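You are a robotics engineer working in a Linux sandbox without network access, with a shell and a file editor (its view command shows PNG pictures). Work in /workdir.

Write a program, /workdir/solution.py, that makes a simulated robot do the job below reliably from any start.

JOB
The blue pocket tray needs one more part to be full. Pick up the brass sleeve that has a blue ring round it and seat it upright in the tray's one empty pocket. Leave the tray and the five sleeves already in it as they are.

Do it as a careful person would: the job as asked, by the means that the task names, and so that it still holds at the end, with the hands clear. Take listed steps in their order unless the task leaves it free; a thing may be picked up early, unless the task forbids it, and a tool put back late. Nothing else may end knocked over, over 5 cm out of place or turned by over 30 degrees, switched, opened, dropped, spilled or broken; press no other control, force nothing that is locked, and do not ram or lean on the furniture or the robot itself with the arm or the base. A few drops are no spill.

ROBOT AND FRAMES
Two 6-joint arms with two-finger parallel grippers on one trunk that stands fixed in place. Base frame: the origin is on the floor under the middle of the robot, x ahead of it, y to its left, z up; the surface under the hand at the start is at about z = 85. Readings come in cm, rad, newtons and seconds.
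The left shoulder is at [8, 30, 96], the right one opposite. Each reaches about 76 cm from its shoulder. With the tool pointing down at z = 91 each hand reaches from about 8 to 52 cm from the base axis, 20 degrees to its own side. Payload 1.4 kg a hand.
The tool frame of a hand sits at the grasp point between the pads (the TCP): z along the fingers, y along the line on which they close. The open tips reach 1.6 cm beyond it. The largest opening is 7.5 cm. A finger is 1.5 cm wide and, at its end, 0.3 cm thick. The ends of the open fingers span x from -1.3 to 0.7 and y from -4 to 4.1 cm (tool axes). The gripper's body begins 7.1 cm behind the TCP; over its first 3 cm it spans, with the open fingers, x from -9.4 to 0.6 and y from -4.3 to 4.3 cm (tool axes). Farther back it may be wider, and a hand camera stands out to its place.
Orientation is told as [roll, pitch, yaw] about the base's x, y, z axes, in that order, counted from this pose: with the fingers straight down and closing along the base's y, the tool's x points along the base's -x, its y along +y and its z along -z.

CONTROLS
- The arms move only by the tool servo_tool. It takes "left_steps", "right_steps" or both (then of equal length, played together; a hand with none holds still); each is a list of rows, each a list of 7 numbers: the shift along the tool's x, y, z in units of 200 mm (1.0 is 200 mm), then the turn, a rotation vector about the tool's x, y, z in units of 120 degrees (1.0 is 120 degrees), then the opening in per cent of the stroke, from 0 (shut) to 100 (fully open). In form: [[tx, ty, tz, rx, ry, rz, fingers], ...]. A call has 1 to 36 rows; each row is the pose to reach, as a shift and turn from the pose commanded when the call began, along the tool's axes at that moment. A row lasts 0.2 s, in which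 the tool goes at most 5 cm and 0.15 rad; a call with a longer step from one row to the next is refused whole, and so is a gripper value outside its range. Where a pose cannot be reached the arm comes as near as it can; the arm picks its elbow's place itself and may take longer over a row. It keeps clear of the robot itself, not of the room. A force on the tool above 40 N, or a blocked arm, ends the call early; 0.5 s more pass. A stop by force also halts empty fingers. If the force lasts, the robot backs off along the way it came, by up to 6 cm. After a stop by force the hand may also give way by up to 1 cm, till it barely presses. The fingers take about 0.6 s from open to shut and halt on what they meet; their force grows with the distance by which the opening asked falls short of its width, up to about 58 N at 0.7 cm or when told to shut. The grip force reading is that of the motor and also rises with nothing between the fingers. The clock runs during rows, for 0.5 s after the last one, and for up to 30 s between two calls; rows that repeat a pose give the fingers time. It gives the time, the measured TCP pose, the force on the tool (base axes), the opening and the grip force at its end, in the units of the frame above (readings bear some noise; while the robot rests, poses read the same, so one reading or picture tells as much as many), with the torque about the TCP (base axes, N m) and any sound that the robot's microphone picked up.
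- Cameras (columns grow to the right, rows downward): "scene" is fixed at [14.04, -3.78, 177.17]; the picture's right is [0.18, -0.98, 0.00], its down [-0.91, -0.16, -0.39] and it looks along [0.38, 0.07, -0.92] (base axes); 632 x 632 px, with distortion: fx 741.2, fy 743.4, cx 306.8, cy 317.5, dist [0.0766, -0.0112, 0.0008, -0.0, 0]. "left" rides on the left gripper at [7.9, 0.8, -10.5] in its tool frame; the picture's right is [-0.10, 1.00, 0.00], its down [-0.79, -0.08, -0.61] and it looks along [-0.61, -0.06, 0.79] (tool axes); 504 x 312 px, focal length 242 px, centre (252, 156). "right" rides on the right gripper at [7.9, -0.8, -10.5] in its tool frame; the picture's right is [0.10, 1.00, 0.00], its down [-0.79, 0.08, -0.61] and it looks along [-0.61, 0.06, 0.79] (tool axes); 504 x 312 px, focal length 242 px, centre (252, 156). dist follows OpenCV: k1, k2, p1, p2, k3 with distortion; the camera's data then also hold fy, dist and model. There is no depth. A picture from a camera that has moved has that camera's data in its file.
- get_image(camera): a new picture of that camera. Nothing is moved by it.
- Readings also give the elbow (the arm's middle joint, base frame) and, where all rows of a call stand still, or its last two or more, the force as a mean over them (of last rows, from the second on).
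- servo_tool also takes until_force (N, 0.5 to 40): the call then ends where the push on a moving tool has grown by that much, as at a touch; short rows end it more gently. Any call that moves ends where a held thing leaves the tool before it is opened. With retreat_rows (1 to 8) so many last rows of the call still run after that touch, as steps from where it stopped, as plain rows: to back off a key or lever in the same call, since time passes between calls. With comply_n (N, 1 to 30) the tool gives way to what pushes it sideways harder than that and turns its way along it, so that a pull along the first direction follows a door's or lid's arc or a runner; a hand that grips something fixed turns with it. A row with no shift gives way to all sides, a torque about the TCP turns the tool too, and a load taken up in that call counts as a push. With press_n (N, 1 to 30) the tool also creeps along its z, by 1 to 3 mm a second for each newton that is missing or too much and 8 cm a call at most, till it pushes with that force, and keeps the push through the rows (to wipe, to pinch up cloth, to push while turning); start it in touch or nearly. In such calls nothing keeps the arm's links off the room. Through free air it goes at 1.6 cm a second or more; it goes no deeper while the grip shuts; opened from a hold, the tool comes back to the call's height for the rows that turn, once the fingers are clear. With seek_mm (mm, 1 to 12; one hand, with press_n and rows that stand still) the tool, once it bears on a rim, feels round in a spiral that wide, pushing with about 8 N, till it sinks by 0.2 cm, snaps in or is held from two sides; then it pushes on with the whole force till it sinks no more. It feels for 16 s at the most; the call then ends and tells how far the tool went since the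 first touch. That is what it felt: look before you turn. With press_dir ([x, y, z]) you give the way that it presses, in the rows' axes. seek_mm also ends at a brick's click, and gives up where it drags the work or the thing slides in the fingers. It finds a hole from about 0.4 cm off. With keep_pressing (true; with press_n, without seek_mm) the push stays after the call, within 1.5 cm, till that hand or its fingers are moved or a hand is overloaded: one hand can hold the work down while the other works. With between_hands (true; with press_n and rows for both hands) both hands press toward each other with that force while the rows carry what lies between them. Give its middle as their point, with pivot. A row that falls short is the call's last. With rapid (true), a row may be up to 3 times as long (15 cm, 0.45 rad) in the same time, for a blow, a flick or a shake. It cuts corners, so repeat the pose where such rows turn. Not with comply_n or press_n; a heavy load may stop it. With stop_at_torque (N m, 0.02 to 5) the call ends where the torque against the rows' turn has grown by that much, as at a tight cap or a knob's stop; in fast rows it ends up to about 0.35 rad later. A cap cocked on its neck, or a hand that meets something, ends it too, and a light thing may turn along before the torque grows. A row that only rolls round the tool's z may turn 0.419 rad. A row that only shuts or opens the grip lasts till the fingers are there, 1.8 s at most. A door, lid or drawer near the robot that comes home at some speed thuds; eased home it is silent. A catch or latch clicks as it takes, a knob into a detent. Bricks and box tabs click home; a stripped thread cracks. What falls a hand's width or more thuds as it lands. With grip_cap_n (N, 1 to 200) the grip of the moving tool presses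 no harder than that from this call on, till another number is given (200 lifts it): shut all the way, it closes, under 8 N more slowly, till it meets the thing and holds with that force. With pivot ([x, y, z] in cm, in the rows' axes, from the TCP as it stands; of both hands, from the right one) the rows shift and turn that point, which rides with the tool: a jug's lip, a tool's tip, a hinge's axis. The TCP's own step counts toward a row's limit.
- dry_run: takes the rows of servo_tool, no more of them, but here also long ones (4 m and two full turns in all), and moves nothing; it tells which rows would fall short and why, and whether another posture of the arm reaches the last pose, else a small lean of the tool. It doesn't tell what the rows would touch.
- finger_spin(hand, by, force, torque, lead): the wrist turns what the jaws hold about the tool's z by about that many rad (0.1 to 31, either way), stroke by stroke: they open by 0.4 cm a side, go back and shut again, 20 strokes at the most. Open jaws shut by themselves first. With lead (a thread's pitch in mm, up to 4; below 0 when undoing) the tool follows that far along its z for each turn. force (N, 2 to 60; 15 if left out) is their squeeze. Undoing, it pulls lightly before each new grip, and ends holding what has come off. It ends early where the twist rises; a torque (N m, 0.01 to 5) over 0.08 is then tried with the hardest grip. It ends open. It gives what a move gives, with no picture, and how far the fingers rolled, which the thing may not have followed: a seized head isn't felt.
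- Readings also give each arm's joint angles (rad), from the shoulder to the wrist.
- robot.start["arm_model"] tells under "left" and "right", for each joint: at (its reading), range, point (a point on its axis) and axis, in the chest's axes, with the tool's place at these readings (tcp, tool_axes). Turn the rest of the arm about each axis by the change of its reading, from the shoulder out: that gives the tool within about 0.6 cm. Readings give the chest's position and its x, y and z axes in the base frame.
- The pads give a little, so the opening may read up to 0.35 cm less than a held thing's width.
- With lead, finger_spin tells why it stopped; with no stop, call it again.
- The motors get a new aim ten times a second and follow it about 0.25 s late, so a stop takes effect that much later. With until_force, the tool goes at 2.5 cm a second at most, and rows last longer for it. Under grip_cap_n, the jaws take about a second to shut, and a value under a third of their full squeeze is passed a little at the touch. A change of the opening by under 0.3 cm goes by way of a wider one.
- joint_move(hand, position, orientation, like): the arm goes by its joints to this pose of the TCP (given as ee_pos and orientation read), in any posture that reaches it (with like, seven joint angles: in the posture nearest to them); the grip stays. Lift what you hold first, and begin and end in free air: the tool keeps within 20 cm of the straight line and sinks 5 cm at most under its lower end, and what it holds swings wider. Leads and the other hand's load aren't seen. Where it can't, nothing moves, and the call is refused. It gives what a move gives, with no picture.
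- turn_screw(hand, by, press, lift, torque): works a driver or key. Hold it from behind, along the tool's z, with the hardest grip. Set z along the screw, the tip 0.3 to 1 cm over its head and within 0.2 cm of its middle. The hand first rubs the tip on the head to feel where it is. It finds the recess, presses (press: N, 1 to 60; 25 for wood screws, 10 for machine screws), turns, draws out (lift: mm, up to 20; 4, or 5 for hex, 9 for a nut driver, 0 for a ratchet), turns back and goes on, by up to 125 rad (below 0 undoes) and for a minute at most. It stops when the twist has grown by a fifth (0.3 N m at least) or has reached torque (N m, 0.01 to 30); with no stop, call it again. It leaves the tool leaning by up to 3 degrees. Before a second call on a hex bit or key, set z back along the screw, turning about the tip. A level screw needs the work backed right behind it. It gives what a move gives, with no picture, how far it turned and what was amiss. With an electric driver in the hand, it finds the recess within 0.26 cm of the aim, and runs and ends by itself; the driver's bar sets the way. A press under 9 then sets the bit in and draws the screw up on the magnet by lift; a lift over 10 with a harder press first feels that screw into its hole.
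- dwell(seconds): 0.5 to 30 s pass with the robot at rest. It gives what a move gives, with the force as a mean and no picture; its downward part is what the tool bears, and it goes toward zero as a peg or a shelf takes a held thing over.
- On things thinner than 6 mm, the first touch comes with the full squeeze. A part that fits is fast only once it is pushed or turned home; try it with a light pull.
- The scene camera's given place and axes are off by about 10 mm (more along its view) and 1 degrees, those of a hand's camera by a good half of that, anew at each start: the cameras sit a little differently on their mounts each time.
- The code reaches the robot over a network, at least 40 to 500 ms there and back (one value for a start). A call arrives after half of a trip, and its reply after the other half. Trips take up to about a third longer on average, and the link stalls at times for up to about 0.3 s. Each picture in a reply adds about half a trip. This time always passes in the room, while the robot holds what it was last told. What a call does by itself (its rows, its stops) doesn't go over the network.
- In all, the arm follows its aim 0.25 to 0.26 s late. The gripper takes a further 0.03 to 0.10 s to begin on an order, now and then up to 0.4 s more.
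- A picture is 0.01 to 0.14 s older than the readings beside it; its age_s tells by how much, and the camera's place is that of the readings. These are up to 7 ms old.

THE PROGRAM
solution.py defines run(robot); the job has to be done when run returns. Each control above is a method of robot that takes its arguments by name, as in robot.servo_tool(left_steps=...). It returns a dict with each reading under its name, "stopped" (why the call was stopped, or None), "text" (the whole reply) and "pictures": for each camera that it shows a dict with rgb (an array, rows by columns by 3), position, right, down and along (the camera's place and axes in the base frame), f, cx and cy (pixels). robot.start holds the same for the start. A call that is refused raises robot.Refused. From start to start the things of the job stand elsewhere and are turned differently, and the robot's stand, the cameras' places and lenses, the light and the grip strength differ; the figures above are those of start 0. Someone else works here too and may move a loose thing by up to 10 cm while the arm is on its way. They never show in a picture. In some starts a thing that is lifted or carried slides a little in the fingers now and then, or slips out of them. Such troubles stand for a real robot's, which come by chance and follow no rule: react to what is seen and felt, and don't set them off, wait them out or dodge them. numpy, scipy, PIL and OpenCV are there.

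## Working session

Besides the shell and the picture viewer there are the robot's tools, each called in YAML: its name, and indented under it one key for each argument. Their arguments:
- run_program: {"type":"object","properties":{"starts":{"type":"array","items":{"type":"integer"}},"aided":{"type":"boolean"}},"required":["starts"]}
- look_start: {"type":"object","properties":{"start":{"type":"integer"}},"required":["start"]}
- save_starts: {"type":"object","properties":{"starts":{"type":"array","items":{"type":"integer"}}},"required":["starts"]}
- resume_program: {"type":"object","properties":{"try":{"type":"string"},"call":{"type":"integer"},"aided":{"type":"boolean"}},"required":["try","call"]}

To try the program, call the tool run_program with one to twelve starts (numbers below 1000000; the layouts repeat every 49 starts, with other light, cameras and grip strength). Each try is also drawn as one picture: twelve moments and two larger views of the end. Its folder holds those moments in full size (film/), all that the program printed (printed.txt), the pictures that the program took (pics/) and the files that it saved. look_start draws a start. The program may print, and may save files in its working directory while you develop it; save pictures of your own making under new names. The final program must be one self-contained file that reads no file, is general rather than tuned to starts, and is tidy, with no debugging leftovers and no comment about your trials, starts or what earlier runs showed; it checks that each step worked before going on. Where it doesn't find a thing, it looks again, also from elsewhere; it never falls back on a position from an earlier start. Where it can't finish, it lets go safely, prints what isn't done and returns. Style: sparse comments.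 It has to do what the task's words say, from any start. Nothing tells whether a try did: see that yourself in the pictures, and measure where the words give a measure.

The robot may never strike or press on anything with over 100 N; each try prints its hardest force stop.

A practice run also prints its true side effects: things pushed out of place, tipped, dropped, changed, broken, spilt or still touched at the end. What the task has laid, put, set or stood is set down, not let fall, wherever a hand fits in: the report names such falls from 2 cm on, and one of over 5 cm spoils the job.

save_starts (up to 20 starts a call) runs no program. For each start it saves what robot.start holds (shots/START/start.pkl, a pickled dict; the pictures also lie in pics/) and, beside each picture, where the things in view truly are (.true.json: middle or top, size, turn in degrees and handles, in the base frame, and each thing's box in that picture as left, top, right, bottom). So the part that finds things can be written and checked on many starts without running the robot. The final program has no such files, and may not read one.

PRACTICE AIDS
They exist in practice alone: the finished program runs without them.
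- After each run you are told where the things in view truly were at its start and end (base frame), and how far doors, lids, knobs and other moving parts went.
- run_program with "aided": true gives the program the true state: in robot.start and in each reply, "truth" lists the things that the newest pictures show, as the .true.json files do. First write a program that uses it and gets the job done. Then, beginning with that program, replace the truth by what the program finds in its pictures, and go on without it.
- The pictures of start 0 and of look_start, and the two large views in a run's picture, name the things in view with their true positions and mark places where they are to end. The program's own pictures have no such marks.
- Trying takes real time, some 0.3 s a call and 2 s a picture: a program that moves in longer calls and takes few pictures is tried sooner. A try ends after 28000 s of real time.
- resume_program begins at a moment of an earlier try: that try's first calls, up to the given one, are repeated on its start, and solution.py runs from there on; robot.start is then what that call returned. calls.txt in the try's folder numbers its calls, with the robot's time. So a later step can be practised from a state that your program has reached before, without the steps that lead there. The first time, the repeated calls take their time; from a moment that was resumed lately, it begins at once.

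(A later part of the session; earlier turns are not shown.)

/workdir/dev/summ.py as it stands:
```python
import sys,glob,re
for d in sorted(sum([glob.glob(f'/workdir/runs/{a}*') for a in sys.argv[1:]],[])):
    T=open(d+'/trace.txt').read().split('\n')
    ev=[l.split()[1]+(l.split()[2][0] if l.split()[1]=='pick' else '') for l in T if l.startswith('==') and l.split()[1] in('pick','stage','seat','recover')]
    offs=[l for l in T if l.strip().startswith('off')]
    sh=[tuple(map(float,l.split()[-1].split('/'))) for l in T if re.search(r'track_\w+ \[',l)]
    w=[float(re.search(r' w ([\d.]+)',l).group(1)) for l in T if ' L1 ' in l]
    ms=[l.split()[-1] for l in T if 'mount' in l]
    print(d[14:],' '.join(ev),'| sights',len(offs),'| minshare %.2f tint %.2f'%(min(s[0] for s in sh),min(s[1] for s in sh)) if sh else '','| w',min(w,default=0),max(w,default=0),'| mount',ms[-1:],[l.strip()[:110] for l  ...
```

run_program:
  starts: [503,504,505,506,507,508,509,510,511,512,513,514]

```text
start 503: the program ran to its end; ended at 118 s after 63 calls; force stops 0; side effects: none; picture: runs/016_start503/film.png
truly, at the start (base frame, cm): blue-ringed brass sleeve middle [66.0, 0.6, 88.2], turned 160.0 degrees; front middle pocket top [55.1, 30.3, 85.6], turned -90.0 degrees; turned brass sleeve middle [55.1, 22.8, 88.9], turned -90.0 degrees; turned brass sleeve middle [55.1, 37.8, 88.9], turned -90.0 degrees; pocket tray middle [59.0, 30.3, 85.8], turned -90.0 degrees; turned brass sleeve middle [62.9, 30.3, 88.9], turned -90.0 degrees; turned brass sleeve middle [62.9, 22.8, 88.9], turned -27.0 degrees; turned brass sleeve middle [62.9, 37.8, 88.9], turned -74.0 degrees; parts scale tare button middle [72.9, 13.8, 86.9], slid to -0.0 (shut 0.0,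 open 0.2); parts scale middle [81.5, 19.3, 85.9], turned -90.0 degrees; cleaning cloth middle [81.0, -17.0, 85.3], its own corners [[74.3, -11.1, 85.1], [74.2, -11.7, 85.3], [74.6, -11.6, 85.4], [74.9, -11.2, 85.6]], 27% lying open
truly, at the end (base frame, cm): blue-ringed brass sleeve middle [55.2, 30.2, 88.8], turned -179.0 degrees; front middle pocket top [55.1, 30.3, 85.6], turned -90.0 degrees; turned brass sleeve middle [55.1, 37.8, 88.9], turned -90.0 degrees; turned brass sleeve middle [55.1, 22.8, 88.9], turned -90.0 degrees; pocket tray middle [59.0, 30.3, 85.8], turned -90.0 degrees; turned brass sleeve middle [62.9, 30.3, 88.9], turned -90.0 degrees; turned brass sleeve middle [62.9, 37.8, 88.9], turned -74.0 degrees; turned brass sleeve middle [62.9, 22.8, 88.9], turned -27.0 degrees
truly, parts that move: parts scale tare button slides from 0 (shut) to 2 (open) mm: -0 at the start, -0 to -0 on the way, -0 at the end; slide back button slides from 0 (shut) to 4 (open) mm: -0 at the start, -0 to -0 on the way, -0 at the end; slide out button slides from 0 (shut) to 4 (open) mm: -0 at the start, -0 to -0 on the way, -0 at the end; ram back button slides from 0 (shut) to 4 (open) mm: -0 at the start, -0 to -0 on the way, -0 at the end; ram out button slides from 0 (shut) to 4 (open) mm: -0 at the start, -0 to -0 on the way, -0 at the end; clamp button slides from 0 (shut) to 4 (open) mm: -0 at the start, -0 to -0 on the way, -0 at the end; cycle start button slides from 0 (shut) to 4 (open) mm: -0 at the start, -0 to -0 on the way, -0 at the end; clamp release button slides from 0 (shut) to 4 (open) mm: -0 at the start, -0 to -0 on the way, -0 at the end
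The sleeve is seated in the pocket.

start 504: the program ran to its end; ended at 73 s after 38 calls; force stops 0; side effects: none; picture: runs/016_start504/film.png
truly, at the start (base frame, cm): blue-ringed brass sleeve middle [52.7, 7.2, 88.2], turned 77.0 degrees; front middle pocket top [55.1, 29.3, 85.6], turned -90.0 degrees; turned brass sleeve middle [55.1, 36.8, 88.9], turned -90.0 degrees; turned brass sleeve middle [55.1, 21.8, 88.9], turned -90.0 degrees; pocket tray middle [59.0, 29.3, 85.8], turned -90.0 degrees; turned brass sleeve middle [62.9, 29.3, 88.9], turned -90.0 degrees; turned brass sleeve middle [62.9, 36.8, 88.9], turned -74.0 degrees; turned brass sleeve middle [62.9, 21.8, 88.9], turned -27.0 degrees; parts scale tare button middle [72.9, 12.8, 86.9], slid to -0.0 (shut 0.0, open 0.2); cleaning cloth middle [81.0, -17.0, 85.3], its own corners [[74.3, -11.1, 85.1], [74.2, -11.7, 85.3], [74.6, -11.6, 85.4], [74.9, -11.2, 85.6]], 27% lying open; parts scale middle [81.5, 18.3, 85.9], turned -90.0 degrees
truly, at the end (base frame, cm): blue-ringed brass sleeve middle [55.3, 29.2, 88.8], turned 102.0 degrees; front middle pocket top [55.1, 29.3, 85.6], turned -90.0 degrees; turned brass sleeve middle [55.1, 36.8, 88.9], turned -90.0 degrees; turned brass sleeve middle [55.1, 21.8, 88.9], turned -90.0 degrees; pocket tray middle [59.0, 29.3, 85.8], turned -90.0 degrees; turned brass sleeve middle [62.9, 29.3, 88.9], turned -90.0 degrees; turned brass sleeve middle [62.9, 36.8, 88.9], turned -74.0 degrees; turned brass sleeve middle [62.9, 21.8, 88.9], turned -27.0 degrees
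truly, parts that move: parts scale tare button slides from 0 (shut) to 2 (open) mm: -0 at the start, -0 to -0 on the way, -0 at the end; slide out button slides from 0 (shut) to 4 (open) mm: -0 at the start, -0 to -0 on the way, -0 at the end
The sleeve is seated in the pocket.

start 505: the program ran to its end; ended at 74 s after 38 calls; force stops 0; side effects: none; picture: runs/016_start505/film.png
truly, at the start (base frame, cm): blue-ringed brass sleeve middle [48.1, -13.8, 88.2], turned -40.0 degrees; front middle pocket top [41.5, 15.0, 85.6], turned -90.0 degrees; turned brass sleeve middle [41.5, 22.5, 88.9], turned -90.0 degrees; turned brass sleeve middle [49.3, 22.5, 88.9], turned -74.0 degrees; pocket tray middle [45.4, 15.0, 85.8], turned -90.0 degrees; turned brass sleeve middle [49.3, 15.0, 88.9], turned -90.0 degrees; turned brass sleeve middle [41.5, 7.5, 88.9], turned -90.0 degrees; turned brass sleeve middle [49.3, 7.5, 88.9], turned -27.0 degrees; parts scale tare button middle [59.3, -1.5, 86.9], slid to -0.0 (shut 0.0, open 0.2); offcut tin middle [71.0, -48.5, 88.0], turned -90.0 degrees; cleaning cloth middle [76.0, -17.0, 85.3], its own corners [[69.3, -11.1, 85.1], [69.2, -11.7, 85.3], [69.6, -11.6, 85.4], [69.9, -11.2, 85.6]], 27% lying open; gauge plunger middle [76.0, -36.0, 105.2], slid to -0.0 (shut 0.0, open 5.2); parts scale middle [67.9, 4.0, 85.9], turned -90.0 degrees; spanner middle [69.5, -62.0, 85.4], turned -86.0 degrees
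truly, at the end (base frame, cm): blue-ringed brass sleeve middle [41.5, 14.9, 88.8], turned 0.0 degrees; front middle pocket top [41.5, 15.0, 85.6], turned -90.0 degrees; turned brass sleeve middle [41.5, 22.5, 88.9], turned -90.0 degrees; turned brass sleeve middle [49.3, 22.5, 88.9], turned -74.0 degrees; pocket tray middle [45.4, 15.0, 85.8], turned -90.0 degrees; turned brass sleeve middle [49.3, 15.0, 88.9], turned -90.0 degrees; turned brass sleeve middle [41.5, 7.5, 88.9], turned -90.0 degrees; turned brass sleeve middle [49.3, 7.5, 88.9], turned -27.0 degrees; parts scale tare button middle [59.3, -1.5, 86.9], slid to -0.0 (shut 0.0, open 0.2)
truly, parts that move: parts scale tare button slides from 0 (shut) to 2 (open) mm: -0 at the start, -0 to -0 on the way, -0 at the end; gauge plunger slides from 0 (shut) to 52 (open) mm: -0 at the start, -0 to -0 on the way, -0 at the end; ram out button slides from 0 (shut) to 4 (open) mm: -0 at the start, -0 to -0 on the way, -0 at the end; ram back button slides from 0 (shut) to 4 (open) mm: -0 at the start, -0 to -0 on the way, -0 at the end
The sleeve is seated in the pocket.

start 506: the program ran to its end; ended at 151 s after 64 calls; force stops 0; side effects: none; picture: runs/016_start506/film.png
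truly, at the start (base frame, cm): blue-ringed brass sleeve middle [71.8, -11.4, 88.2], turned -124.0 degrees; front middle pocket top [56.5, 15.0, 85.6], turned -90.0 degrees; turned brass sleeve middle [56.5, 22.5, 88.9], turned -90.0 degrees; turned brass sleeve middle [64.3, 22.5, 88.9], turned -74.0 degrees; pocket tray middle [60.4, 15.0, 85.8], turned -90.0 degrees; turned brass sleeve middle [56.5, 7.5, 88.9], turned -90.0 degrees; turned brass sleeve middle [64.3, 15.0, 88.9], turned -90.0 degrees; turned brass sleeve middle [64.3, 7.5, 88.9], turned -27.0 degrees; parts scale tare button middle [74.3, -1.5, 86.9], slid to -0.0 (shut 0.0, open 0.2)
truly, at the end (base frame, cm): blue-ringed brass sleeve middle [56.6, 14.9, 88.8], turned -85.0 degrees; front middle pocket top [56.5, 15.0, 85.6], turned -90.0 degrees; turned brass sleeve middle [56.5, 22.5, 88.9], turned -90.0 degrees; turned brass sleeve middle [64.3, 22.5, 88.9], turned -74.0 degrees; turned brass sleeve middle [56.5, 7.5, 88.9], turned -90.0 degrees; pocket tray middle [60.4, 15.0, 85.8], turned -90.0 degrees; turned brass sleeve middle [64.3, 15.0, 88.9], turned -90.0 degrees; turned brass sleeve middle [64.3, 7.5, 88.9], turned -27.0 degrees
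truly, parts that move: parts scale tare button slides from 0 (shut) to 2 (open) mm: -0 at the start, -0 to -0 on the way, -0 at the end; gauge plunger slides from 0 (shut) to 52 (open) mm: -0 at the start, -0 to -0 on the way, -0 at the end; ram out button slides from 0 (shut) to 4 (open) mm: -0 at the start, -0 to -0 on the way, -0 at the end; ram back button slides from 0 (shut) to 4 (open) mm: -0 at the start, -0 to -0 on the way, -0 at the end; feeder emergency stop slides from 0 (shut) to 8 (open) mm: 0 at the start, 0 to 0 on the way, 0 at the end; slide out button slides from 0 (shut) to 4 (open) mm: -0 at the start, -0 to -0 on the way, -0 at the end
The sleeve is seated in the pocket.

start 507: the program ran to its end; ended at 149 s after 66 calls; force stops 0; side effects: none; picture: runs/016_start507/film.png
truly, at the start (base frame, cm): blue-ringed brass sleeve middle [61.2, -11.3, 88.2], turned -46.0 degrees; front middle pocket top [55.1, 14.7, 85.6], turned -90.0 degrees; turned brass sleeve middle [55.1, 22.2, 88.9], turned -90.0 degrees; turned brass sleeve middle [62.9, 22.2, 88.9], turned -74.0 degrees; pocket tray middle [59.0, 14.7, 85.8], turned -90.0 degrees; turned brass sleeve middle [55.1, 7.2, 88.9], turned -90.0 degrees; turned brass sleeve middle [62.9, 14.7, 88.9], turned -90.0 degrees; turned brass sleeve middle [62.9, 7.2, 88.9], turned -27.0 degrees; cleaning cloth middle [81.0, -22.0, 85.3], its own corners [[74.3, -16.1, 85.1], [74.2, -16.7, 85.3], [74.6, -16.6, 85.4], [74.9, -16.2, 85.6]], 27% lying open; offcut tin middle [76.0, -53.5, 88.0], turned -90.0 degrees; parts scale tare button middle [72.9, -1.8, 86.9], slid to -0.0 (shut 0.0, open 0.2)
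truly, at the end (base frame, cm): blue-ringed brass sleeve middle [55.1, 14.7, 88.8], turned -16.0 degrees; front middle pocket top [55.1, 14.7, 85.6], turned -90.0 degrees; turned brass sleeve middle [55.1, 22.2, 88.9], turned -90.0 degrees; turned brass sleeve middle [62.9, 22.2, 88.9], turned -74.0 degrees; pocket tray middle [59.0, 14.7, 85.8], turned -90.0 degrees; turned brass sleeve middle [55.1, 7.2, 88.9], turned -90.0 degrees; turned brass sleeve middle [62.9, 14.7, 88.9], turned -90.0 degrees; turned brass sleeve middle [62.9, 7.2, 88.9], turned -27.0 degrees
truly, parts that move: parts scale tare button slides from 0 (shut) to 2 (open) mm: -0 at the start, -0 to -0 on the way, -0 at the end; gauge plunger slides from 0 (shut) to 52 (open) mm: -0 at the start, -0 to -0 on the way, -0 at the end; ram back button slides from 0 (shut) to 4 (open) mm: -0 at the start, -0 to -0 on the way, -0 at the end; ram out button slides from 0 (shut) to 4 (open) mm: -0 at the start, -0 to -0 on the way, -0 at the end; slide out button slides from 0 (shut) to 4 (open) mm: -0 at the start, -0 to -0 on the way, -0 at the end; slide back button slides from 0 (shut) to 4 (open) mm: -0 at the start, -0 to -0 on the way, -0 at the end
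The sleeve is seated in the pocket.

start 508: the program ran to its end; ended at 133 s after 66 calls; force stops 0; side effects: none; picture: runs/016_start508/film.png
truly, at the start (base frame, cm): blue-ringed brass sleeve middle [65.9, -3.1, 88.2], turned -153.0 degrees; front middle pocket top [55.1, 22.2, 85.6], turned -90.0 degrees; turned brass sleeve middle [55.1, 29.7, 88.9], turned -90.0 degrees; pocket tray middle [59.0, 22.2, 85.8], turned -90.0 degrees; turned brass sleeve middle [55.1, 14.7, 88.9], turned -90.0 degrees; turned brass sleeve middle [62.9, 29.7, 88.9], turned -74.0 degrees; turned brass sleeve middle [62.9, 22.2, 88.9], turned -90.0 degrees; turned brass sleeve middle [62.9, 14.7, 88.9], turned -27.0 degrees; offcut tin middle [76.0, -48.5, 88.0], turned -90.0 degrees; parts scale tare button middle [72.9, 5.7, 86.9], slid to -0.0 (shut 0.0, open 0.2); cleaning cloth middle [81.0, -17.0, 85.3], its own corners [[74.3, -11.1, 85.1], [74.2, -11.7, 85.3], [74.6, -11.6, 85.4], [74.9, -11.2, 85.6]], 27% lying open
truly, at the end (base frame, cm): blue-ringed brass sleeve middle [55.2, 22.0, 88.8], turned -116.0 degrees; front middle pocket top [55.1, 22.2, 85.6], turned -90.0 degrees; turned brass sleeve middle [55.1, 29.7, 88.9], turned -90.0 degrees; turned brass sleeve middle [55.1, 14.7, 88.9], turned -90.0 degrees; pocket tray middle [59.0, 22.2, 85.8], turned -90.0 degrees; turned brass sleeve middle [62.9, 29.7, 88.9], turned -74.0 degrees; turned brass sleeve middle [62.9, 22.2, 88.9], turned -90.0 degrees; turned brass sleeve middle [62.9, 14.7, 88.9], turned -27.0 degrees
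truly, parts that move: parts scale tare button slides from 0 (shut) to 2 (open) mm: -0 at the start, -0 to -0 on the way, -0 at the end; ram back button slides from 0 (shut) to 4 (open) mm: -0 at the start, -0 to -0 on the way, -0 at the end; ram out button slides from 0 (shut) to 4 (open) mm: -0 at the start, -0 to -0 on the way, -0 at the end; slide out button slides from 0 (shut) to 4 (open) mm: -0 at the start, -0 to -0 on the way, -0 at the end; slide back button slides from 0 (shut) to 4 (open) mm: -0 at the start, -0 to -0 on the way, -0 at the end; feeder emergency stop slides from 0 (shut) to 8 (open) mm: 0 at the start, 0 to 0 on the way, 0 at the end; clamp release button slides from 0 (shut) to 4 (open) mm: -0 at the start, -0 to -0 on the way, -0 at the end; clamp button slides from 0 (shut) to 4 (open) mm: -0 at the start, -0 to -0 on the way, -0 at the end
The sleeve is seated in the pocket.

start 509: the program ran to its end; ended at 134 s after 64 calls; force stops 0; side effects: none; picture: runs/016_start509/film.png
truly, at the start (base frame, cm): blue-ringed brass sleeve middle [66.8, 2.0, 88.2], turned 28.0 degrees; front middle pocket top [60.1, 19.8, 85.6], turned -90.0 degrees; turned brass sleeve middle [60.1, 27.3, 88.9], turned -90.0 degrees; pocket tray middle [64.0, 19.8, 85.8], turned -90.0 degrees; turned brass sleeve middle [60.1, 12.3, 88.9], turned -90.0 degrees; turned brass sleeve middle [67.9, 27.3, 88.9], turned -74.0 degrees; turned brass sleeve middle [67.9, 19.8, 88.9], turned -90.0 degrees; turned brass sleeve middle [67.9, 12.3, 88.9], turned -27.0 degrees
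truly, at the end (base frame, cm): blue-ringed brass sleeve middle [60.3, 19.9, 88.8], turned 59.0 degrees; front middle pocket top [60.1, 19.8, 85.6], turned -90.0 degrees; turned brass sleeve middle [60.1, 27.3, 88.9], turned -90.0 degrees; turned brass sleeve middle [60.1, 12.3, 88.9], turned -90.0 degrees; pocket tray middle [64.0, 19.8, 85.8], turned -90.0 degrees; turned brass sleeve middle [67.9, 27.3, 88.9], turned -74.0 degrees; turned brass sleeve middle [67.9, 19.8, 88.9], turned -90.0 degrees; turned brass sleeve middle [67.9, 12.3, 88.9], turned -27.0 degrees
truly, parts that move: parts scale tare button slides from 0 (shut) to 2 (open) mm: -0 at the start, -0 to -0 on the way, -0 at the end; gauge plunger slides from 0 (shut) to 52 (open) mm: -0 at the start, -0 to -0 on the way, -0 at the end; slide out button slides from 0 (shut) to 4 (open) mm: -0 at the start, -0 to -0 on the way, -0 at the end; ram back button slides from 0 (shut) to 4 (open) mm: -0 at the start, -0 to -0 on the way, -0 at the end; slide back button slides from 0 (shut) to 4 (open) mm: -0 at the start, -0 to -0 on the way, -0 at the end; ram out button slides from 0 (shut) to 4 (open) mm: -0 at the start, -0 to -0 on the way, -0 at the end; clamp button slides from 0 (shut) to 4 (open) mm: -0 at the start, -0 to -0 on the way, -0 at the end
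The sleeve is seated in the pocket.

start 510: the program ran to its end; ended at 78 s after 40 calls; force stops 0; side effects: none; picture: runs/016_start510/film.png
truly, at the start (base frame, cm): blue-ringed brass sleeve middle [58.7, 3.2, 88.2], turned 45.0 degrees; front middle pocket top [55.1, 31.0, 85.6], turned -90.0 degrees; turned brass sleeve middle [55.1, 23.5, 88.9], turned -90.0 degrees; turned brass sleeve middle [55.1, 38.5, 88.9], turned -90.0 degrees; pocket tray middle [59.0, 31.0, 85.8], turned -90.0 degrees; turned brass sleeve middle [62.9, 31.0, 88.9], turned -90.0 degrees; turned brass sleeve middle [62.9, 23.5, 88.9], turned -27.0 degrees; turned brass sleeve middle [62.9, 38.5, 88.9], turned -74.0 degrees; parts scale tare button middle [72.9, 14.5, 86.9], slid to -0.0 (shut 0.0, open 0.2); parts scale middle [81.5, 20.0, 85.9], turned -90.0 degrees; spanner middle [74.5, -57.0, 85.4], turned -86.0 degrees; cleaning cloth middle [81.0, -12.0, 85.3], its own corners [[74.3, -6.1, 85.1], [74.2, -6.7, 85.3], [74.6, -6.6, 85.4], [74.9, -6.2, 85.6]], 27% lying open
truly, at the end (base frame, cm): blue-ringed brass sleeve middle [55.3, 31.0, 88.8], turned 69.0 degrees; front middle pocket top [55.1, 31.0, 85.6], turned -90.0 degrees; turned brass sleeve middle [55.1, 38.5, 88.9], turned -90.0 degrees; turned brass sleeve middle [55.1, 23.5, 88.9], turned -90.0 degrees; pocket tray middle [59.0, 31.0, 85.8], turned -90.0 degrees; turned brass sleeve middle [62.9, 31.0, 88.9], turned -90.0 degrees; turned brass sleeve middle [62.9, 38.5, 88.9], turned -74.0 degrees; turned brass sleeve middle [62.9, 23.5, 88.9], turned -27.0 degrees
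truly, parts that move: parts scale tare button slides from 0 (shut) to 2 (open) mm: -0 at the start, -0 to -0 on the way, -0 at the end; ram back button slides from 0 (shut) to 4 (open) mm: -0 at the start, -0 to -0 on the way, -0 at the end; slide back button slides from 0 (shut) to 4 (open) mm: -0 at the start, -0 to -0 on the way, -0 at the end; ram out button slides from 0 (shut) to 4 (open) mm: -0 at the start, -0 to -0 on the way, -0 at the end; feeder emergency stop slides from 0 (shut) to 8 (open) mm: 0 at the start, 0 to 0 on the way, 0 at the end; slide out button slides from 0 (shut) to 4 (open) mm: -0 at the start, -0 to -0 on the way, -0 at the end
The sleeve is seated in the pocket.

start 511: the program ran to its end; ended at 85 s after 38 calls; force stops 0; side effects: none; picture: runs/016_start511/film.png
truly, at the start (base frame, cm): blue-ringed brass sleeve middle [61.2, -1.5, 88.2], turned 1.0 degrees; front middle pocket top [55.1, 27.0, 85.6], turned -90.0 degrees; turned brass sleeve middle [55.1, 34.5, 88.9], turned -90.0 degrees; turned brass sleeve middle [55.1, 19.5, 88.9], turned -90.0 degrees; pocket tray middle [59.0, 27.0, 85.8], turned -90.0 degrees; turned brass sleeve middle [62.9, 27.0, 88.9], turned -90.0 degrees; turned brass sleeve middle [62.9, 34.5, 88.9], turned -74.0 degrees; turned brass sleeve middle [62.9, 19.5, 88.9], turned -27.0 degrees; parts scale tare button middle [72.9, 10.5, 86.9], slid to -0.0 (shut 0.0, open 0.2); cleaning cloth middle [81.0, -17.0, 85.3], its own corners [[74.3, -11.1, 85.1], [74.2, -11.7, 85.3], [74.6, -11.6, 85.4], [74.9, -11.2, 85.6]], 27% lying open; parts scale middle [81.5, 16.0, 85.9], turned -90.0 degrees
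truly, at the end (base frame, cm): blue-ringed brass sleeve middle [55.0, 27.0, 88.8], turned 26.0 degrees; front middle pocket top [55.1, 27.0, 85.6], turned -90.0 degrees; turned brass sleeve middle [55.1, 34.5, 88.9], turned -90.0 degrees; turned brass sleeve middle [55.1, 19.5, 88.9], turned -90.0 degrees; pocket tray middle [59.0, 27.0, 85.8], turned -90.0 degrees; turned brass sleeve middle [62.9, 34.5, 88.9], turned -74.0 degrees; turned brass sleeve middle [62.9, 27.0, 88.9], turned -90.0 degrees; turned brass sleeve middle [62.9, 19.5, 88.9], turned -27.0 degrees
truly, parts that move: parts scale tare button slides from 0 (shut) to 2 (open) mm: -0 at the start, -0 to -0 on the way, -0 at the end; slide out button slides from 0 (shut) to 4 (open) mm: -0 at the start, -0 to -0 on the way, -0 at the end; ram back button slides from 0 (shut) to 4 (open) mm: -0 at the start, -0 to -0 on the way, -0 at the end; ram out button slides from 0 (shut) to 4 (open) mm: -0 at the start, -0 to -0 on the way, -0 at the end; slide back button slides from 0 (shut) to 4 (open) mm: -0 at the start, -0 to -0 on the way, -0 at the end; cycle start button slides from 0 (shut) to 4 (open) mm: -0 at the start, -0 to -0 on the way, -0 at the end; feeder emergency stop slides from 0 (shut) to 8 (open) mm: 0 at the start, 0 to 0 on the way, 0 at the end; clamp button slides from 0 (shut) to 4 (open) mm: -0 at the start, -0 to -0 on the way, -0 at the end
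The sleeve is seated in the pocket.

start 512: the program ran to its end; ended at 83 s after 40 calls; force stops 0; side effects: none; picture: runs/016_start512/film.png
truly, at the start (base frame, cm): blue-ringed brass sleeve middle [51.9, -3.1, 88.2], turned 155.0 degrees; front middle pocket top [55.1, 24.2, 85.6], turned -90.0 degrees; turned brass sleeve middle [55.1, 31.7, 88.9], turned -90.0 degrees; turned brass sleeve middle [55.1, 16.7, 88.9], turned -90.0 degrees; pocket tray middle [59.0, 24.2, 85.8], turned -90.0 degrees; turned brass sleeve middle [62.9, 31.7, 88.9], turned -74.0 degrees; turned brass sleeve middle [62.9, 24.2, 88.9], turned -90.0 degrees; turned brass sleeve middle [62.9, 16.7, 88.9], turned -27.0 degrees; parts scale tare button middle [72.9, 7.7, 86.9], slid to -0.0 (shut 0.0, open 0.2); offcut tin middle [76.0, -48.5, 88.0], turned -90.0 degrees; brass offcut middle [78.0, -48.9, 85.7], turned -82.0 degrees; cleaning cloth middle [81.0, -17.0, 85.3], its own corners [[74.3, -11.1, 85.1], [74.2, -11.7, 85.3], [74.6, -11.6, 85.4], [74.9, -11.2, 85.6]], 27% lying open; gauge plunger middle [81.0, -36.0, 105.2], slid to -0.0 (shut 0.0, open 5.2); parts scale middle [81.5, 13.2, 85.9], turned -90.0 degrees
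truly, at the end (base frame, cm): blue-ringed brass sleeve middle [55.3, 24.1, 88.8], turned -174.0 degrees; front middle pocket top [55.1, 24.2, 85.6], turned -90.0 degrees; turned brass sleeve middle [55.1, 31.7, 88.9], turned -90.0 degrees; turned brass sleeve middle [55.1, 16.7, 88.9], turned -90.0 degrees; pocket tray middle [59.0, 24.2, 85.8], turned -90.0 degrees; turned brass sleeve middle [62.9, 31.7, 88.9], turned -74.0 degrees; turned brass sleeve middle [62.9, 24.2, 88.9], turned -90.0 degrees; turned brass sleeve middle [62.9, 16.7, 88.9], turned -27.0 degrees
truly, parts that move: parts scale tare button slides from 0 (shut) to 2 (open) mm: -0 at the start, -0 to -0 on the way, -0 at the end; gauge plunger slides from 0 (shut) to 52 (open) mm: -0 at the start, -0 to -0 on the way, -0 at the end; slide out button slides from 0 (shut) to 4 (open) mm: -0 at the start, -0 to -0 on the way, -0 at the end; slide back button slides from 0 (shut) to 4 (open) mm: -0 at the start, -0 to -0 on the way, -0 at the end
The sleeve is seated in the pocket.

start 513: the program ran to its end; ended at 132 s after 66 calls; force stops 0; side effects: none; picture: runs/016_start513/film.png
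truly, at the start (base frame, cm): blue-ringed brass sleeve middle [69.9, -5.3, 88.2], turned 47.0 degrees; front middle pocket top [55.1, 21.6, 85.6], turned -90.0 degrees; turned brass sleeve middle [55.1, 29.1, 88.9], turned -90.0 degrees; pocket tray middle [59.0, 21.6, 85.8], turned -90.0 degrees; turned brass sleeve middle [55.1, 14.1, 88.9], turned -90.0 degrees; turned brass sleeve middle [62.9, 29.1, 88.9], turned -74.0 degrees; turned brass sleeve middle [62.9, 21.6, 88.9], turned -90.0 degrees; turned brass sleeve middle [62.9, 14.1, 88.9], turned -27.0 degrees; parts scale tare button middle [72.9, 5.1, 86.9], slid to -0.0 (shut 0.0, open 0.2); cleaning cloth middle [81.0, -17.0, 85.3], its own corners [[74.3, -11.1, 85.1], [74.2, -11.7, 85.3], [74.6, -11.6, 85.4], [74.9, -11.2, 85.6]], 27% lying open; gauge plunger middle [81.0, -36.0, 105.2], slid to -0.0 (shut 0.0, open 5.2)
truly, at the end (base frame, cm): blue-ringed brass sleeve middle [55.2, 21.4, 88.8], turned 86.0 degrees; front middle pocket top [55.1, 21.6, 85.6], turned -90.0 degrees; turned brass sleeve middle [55.1, 29.1, 88.9], turned -90.0 degrees; turned brass sleeve middle [55.1, 14.1, 88.9], turned -90.0 degrees; pocket tray middle [59.0, 21.6, 85.8], turned -90.0 degrees; turned brass sleeve middle [62.9, 29.1, 88.9], turned -74.0 degrees; turned brass sleeve middle [62.9, 21.6, 88.9], turned -90.0 degrees; turned brass sleeve middle [62.9, 14.1, 88.9], turned -27.0 degrees
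truly, parts that move: parts scale tare button slides from 0 (shut) to 2 (open) mm: -0 at the start, -0 to -0 on the way, -0 at the end; gauge plunger slides from 0 (shut) to 52 (open) mm: -0 at the start, -0 to -0 on the way, -0 at the end; ram back button slides from 0 (shut) to 4 (open) mm: -0 at the start, -0 to -0 on the way, -0 at the end; ram out button slides from 0 (shut) to 4 (open) mm: -0 at the start, -0 to -0 on the way, -0 at the end; slide out button slides from 0 (shut) to 4 (open) mm: -0 at the start, -0 to -0 on the way, -0 at the end; feeder emergency stop slides from 0 (shut) to 8 (open) mm: 0 at the start, 0 to 0 on the way, 0 at the end; slide back button slides from 0 (shut) to 4 (open) mm: -0 at the start, -0 to -0 on the way, -0 at the end; clamp release button slides from 0 (shut) to 4 (open) mm: -0 at the start, -0 to -0 on the way, -0 at the end
The sleeve is seated in the pocket.

start 514: the program ran to its end; ended at 147 s after 64 calls; force stops 0; side effects: none; picture: runs/016_start514/film.png
truly, at the start (base frame, cm): blue-ringed brass sleeve middle [52.3, -15.5, 88.2], turned -12.0 degrees; front middle pocket top [52.1, 15.0, 85.6], turned -90.0 degrees; turned brass sleeve middle [52.1, 22.5, 88.9], turned -90.0 degrees; turned brass sleeve middle [59.9, 22.5, 88.9], turned -74.0 degrees; pocket tray middle [56.0, 15.0, 85.8], turned -90.0 degrees; turned brass sleeve middle [59.9, 15.0, 88.9], turned -90.0 degrees; turned brass sleeve middle [52.1, 7.5, 88.9], turned -90.0 degrees; turned brass sleeve middle [59.9, 7.5, 88.9], turned -27.0 degrees; parts scale tare button middle [69.9, -1.5, 86.9], slid to -0.0 (shut 0.0, open 0.2)
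truly, at the end (base frame, cm): blue-ringed brass sleeve middle [52.1, 15.0, 88.8], turned 43.0 degrees; front middle pocket top [52.1, 15.0, 85.6], turned -90.0 degrees; turned brass sleeve middle [52.1, 22.5, 88.9], turned -90.0 degrees; turned brass sleeve middle [59.9, 22.5, 88.9], turned -74.0 degrees; pocket tray middle [56.0, 15.0, 85.8], turned -90.0 degrees; turned brass sleeve middle [52.1, 7.5, 88.9], turned -90.0 degrees; turned brass sleeve middle [59.9, 15.0, 88.9], turned -90.0 degrees; turned brass sleeve middle [59.9, 7.5, 88.9], turned -27.0 degrees
truly, parts that move: parts scale tare button slides from 0 (shut) to 2 (open) mm: -0 at the start, -0 to -0 on the way, -0 at the end; gauge plunger slides from 0 (shut) to 52 (open) mm: -0 at the start, -0 to -0 on the way, -0 at the end
The sleeve is seated in the pocket.
```

```bash
cd /workdir; ls; ls dev; wc -l dev/p*.py; python3 dev/summ.py 016; python3 dev/ev.py 016
```

```text
__pycache__
dev
pics
runs
shots
solution.py
start0
aided.py
base.py
build.sh
ev.py
exp1.py
exp2.py
exp3.py
fing0.py
fing1.py
fing2.py
good1_debug.py
kin.py
lib.py
list.py
lm.py
m0.png
m1.png
m2.png
m3.png
mont.py
p1_motion.py
p2_vision.py
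p3_models.py
p4_find.py
p5_hand.py
p6_job.py
p9_debug.py
rect.py
s1.py
show.py
summ.py
t1.py
t2.py
t3.py
t4.py
t5.py
t6.py
t7.py
t8.py
v.png
v1.py
v2.py
v3.py
v4.py
zoom.py
  161 dev/p1_motion.py
  179 dev/p2_vision.py
   96 dev/p3_models.py
  101 dev/p4_find.py
  152 dev/p5_hand.py
  267 dev/p6_job.py
   56 dev/p9_debug.py
 1012 total
016_start503 pickl stage pickl seat | sights 4 | minshare 0.84 tint 0.61 | w 5.3 5.41 | mount ['0.88'] []
016_start504 pickl seat | sights 4 | minshare 0.85 tint 0.59 | w 5.38 5.41 | mount ['0.85'] []
016_start505 pickl seat | sights 4 | minshare 0.76 tint 0.59 | w 5.33 5.33 | mount ['0.94'] []
016_start506 pickr stage pickl seat | sights 4 | minshare 0.81 tint 0.57 | w 5.28 5.37 | mount ['0.88'] []
016_start507 pickr stage pickl seat | sights 5 | minshare 0.84 tint 0.61 | w 5.34 5.35 | mount ['0.85'] []
016_start508 pickr stage pickl seat | sights 4 | minshare 0.83 tint 0.62 | w 5.34 5.36 | mount ['0.88'] []
016_start509 pickr stage pickl seat | sights 4 | minshare 0.80 tint 0.60 | w 5.33 5.4 | mount ['0.94'] []
016_start510 pickl seat | sights 5 | minshare 0.81 tint 0.62 | w 5.32 5.32 | mount ['0.91'] []
016_start511 pickl seat | sights 4 | minshare 0.81 tint 0.60 | w 5.35 5.38 | mount ['0.91'] []
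016_start512 pickl seat | sights 5 | minshare 0.84 tint 0.59 | w 5.38 5.38 | mount ['0.86'] []
016_start513 pickr stage pickl seat | sights 5 | minshare 0.82 tint 0.61 | w 5.36 5.36 | mount ['0.86'] []
016_start514 pickr stage pickl seat | sights 4 | minshare 0.78 tint 0.63 | w 5.31 5.37 | mount ['0.89'] []
016_start503 pick off 0.7 tray off 0.7 ['#20:0.72cm/2.0deg', '#21:0.26cm/1.6deg']
016_start504 pick off 0.9 tray off 1.1 []
016_start505 pick off 1.9 tray off 1.9 []
016_start506 pick off 0.8 tray off 0.9 []
016_start507 pick off 0.5 tray off 1.2 []
016_start508 pick off 0.6 tray off 0.8 []
016_start509 pick off 0.7 tray off 1.1 []
016_start510 pick off 0.5 tray off 0.6 []
016_start511 pick off 1.0 tray off 1.1 ['#9:0.24cm/0.4deg', '#14:0.21cm/0.5deg']
016_start512 pick off 0.7 tray off 0.9 []
016_start513 pick off 0.7 tray off 0.5 []
016_start514 pick off 0.7 tray off 0.8 ['#9:0.03cm/1.9deg', '#10:0.25cm/3.4deg']
```

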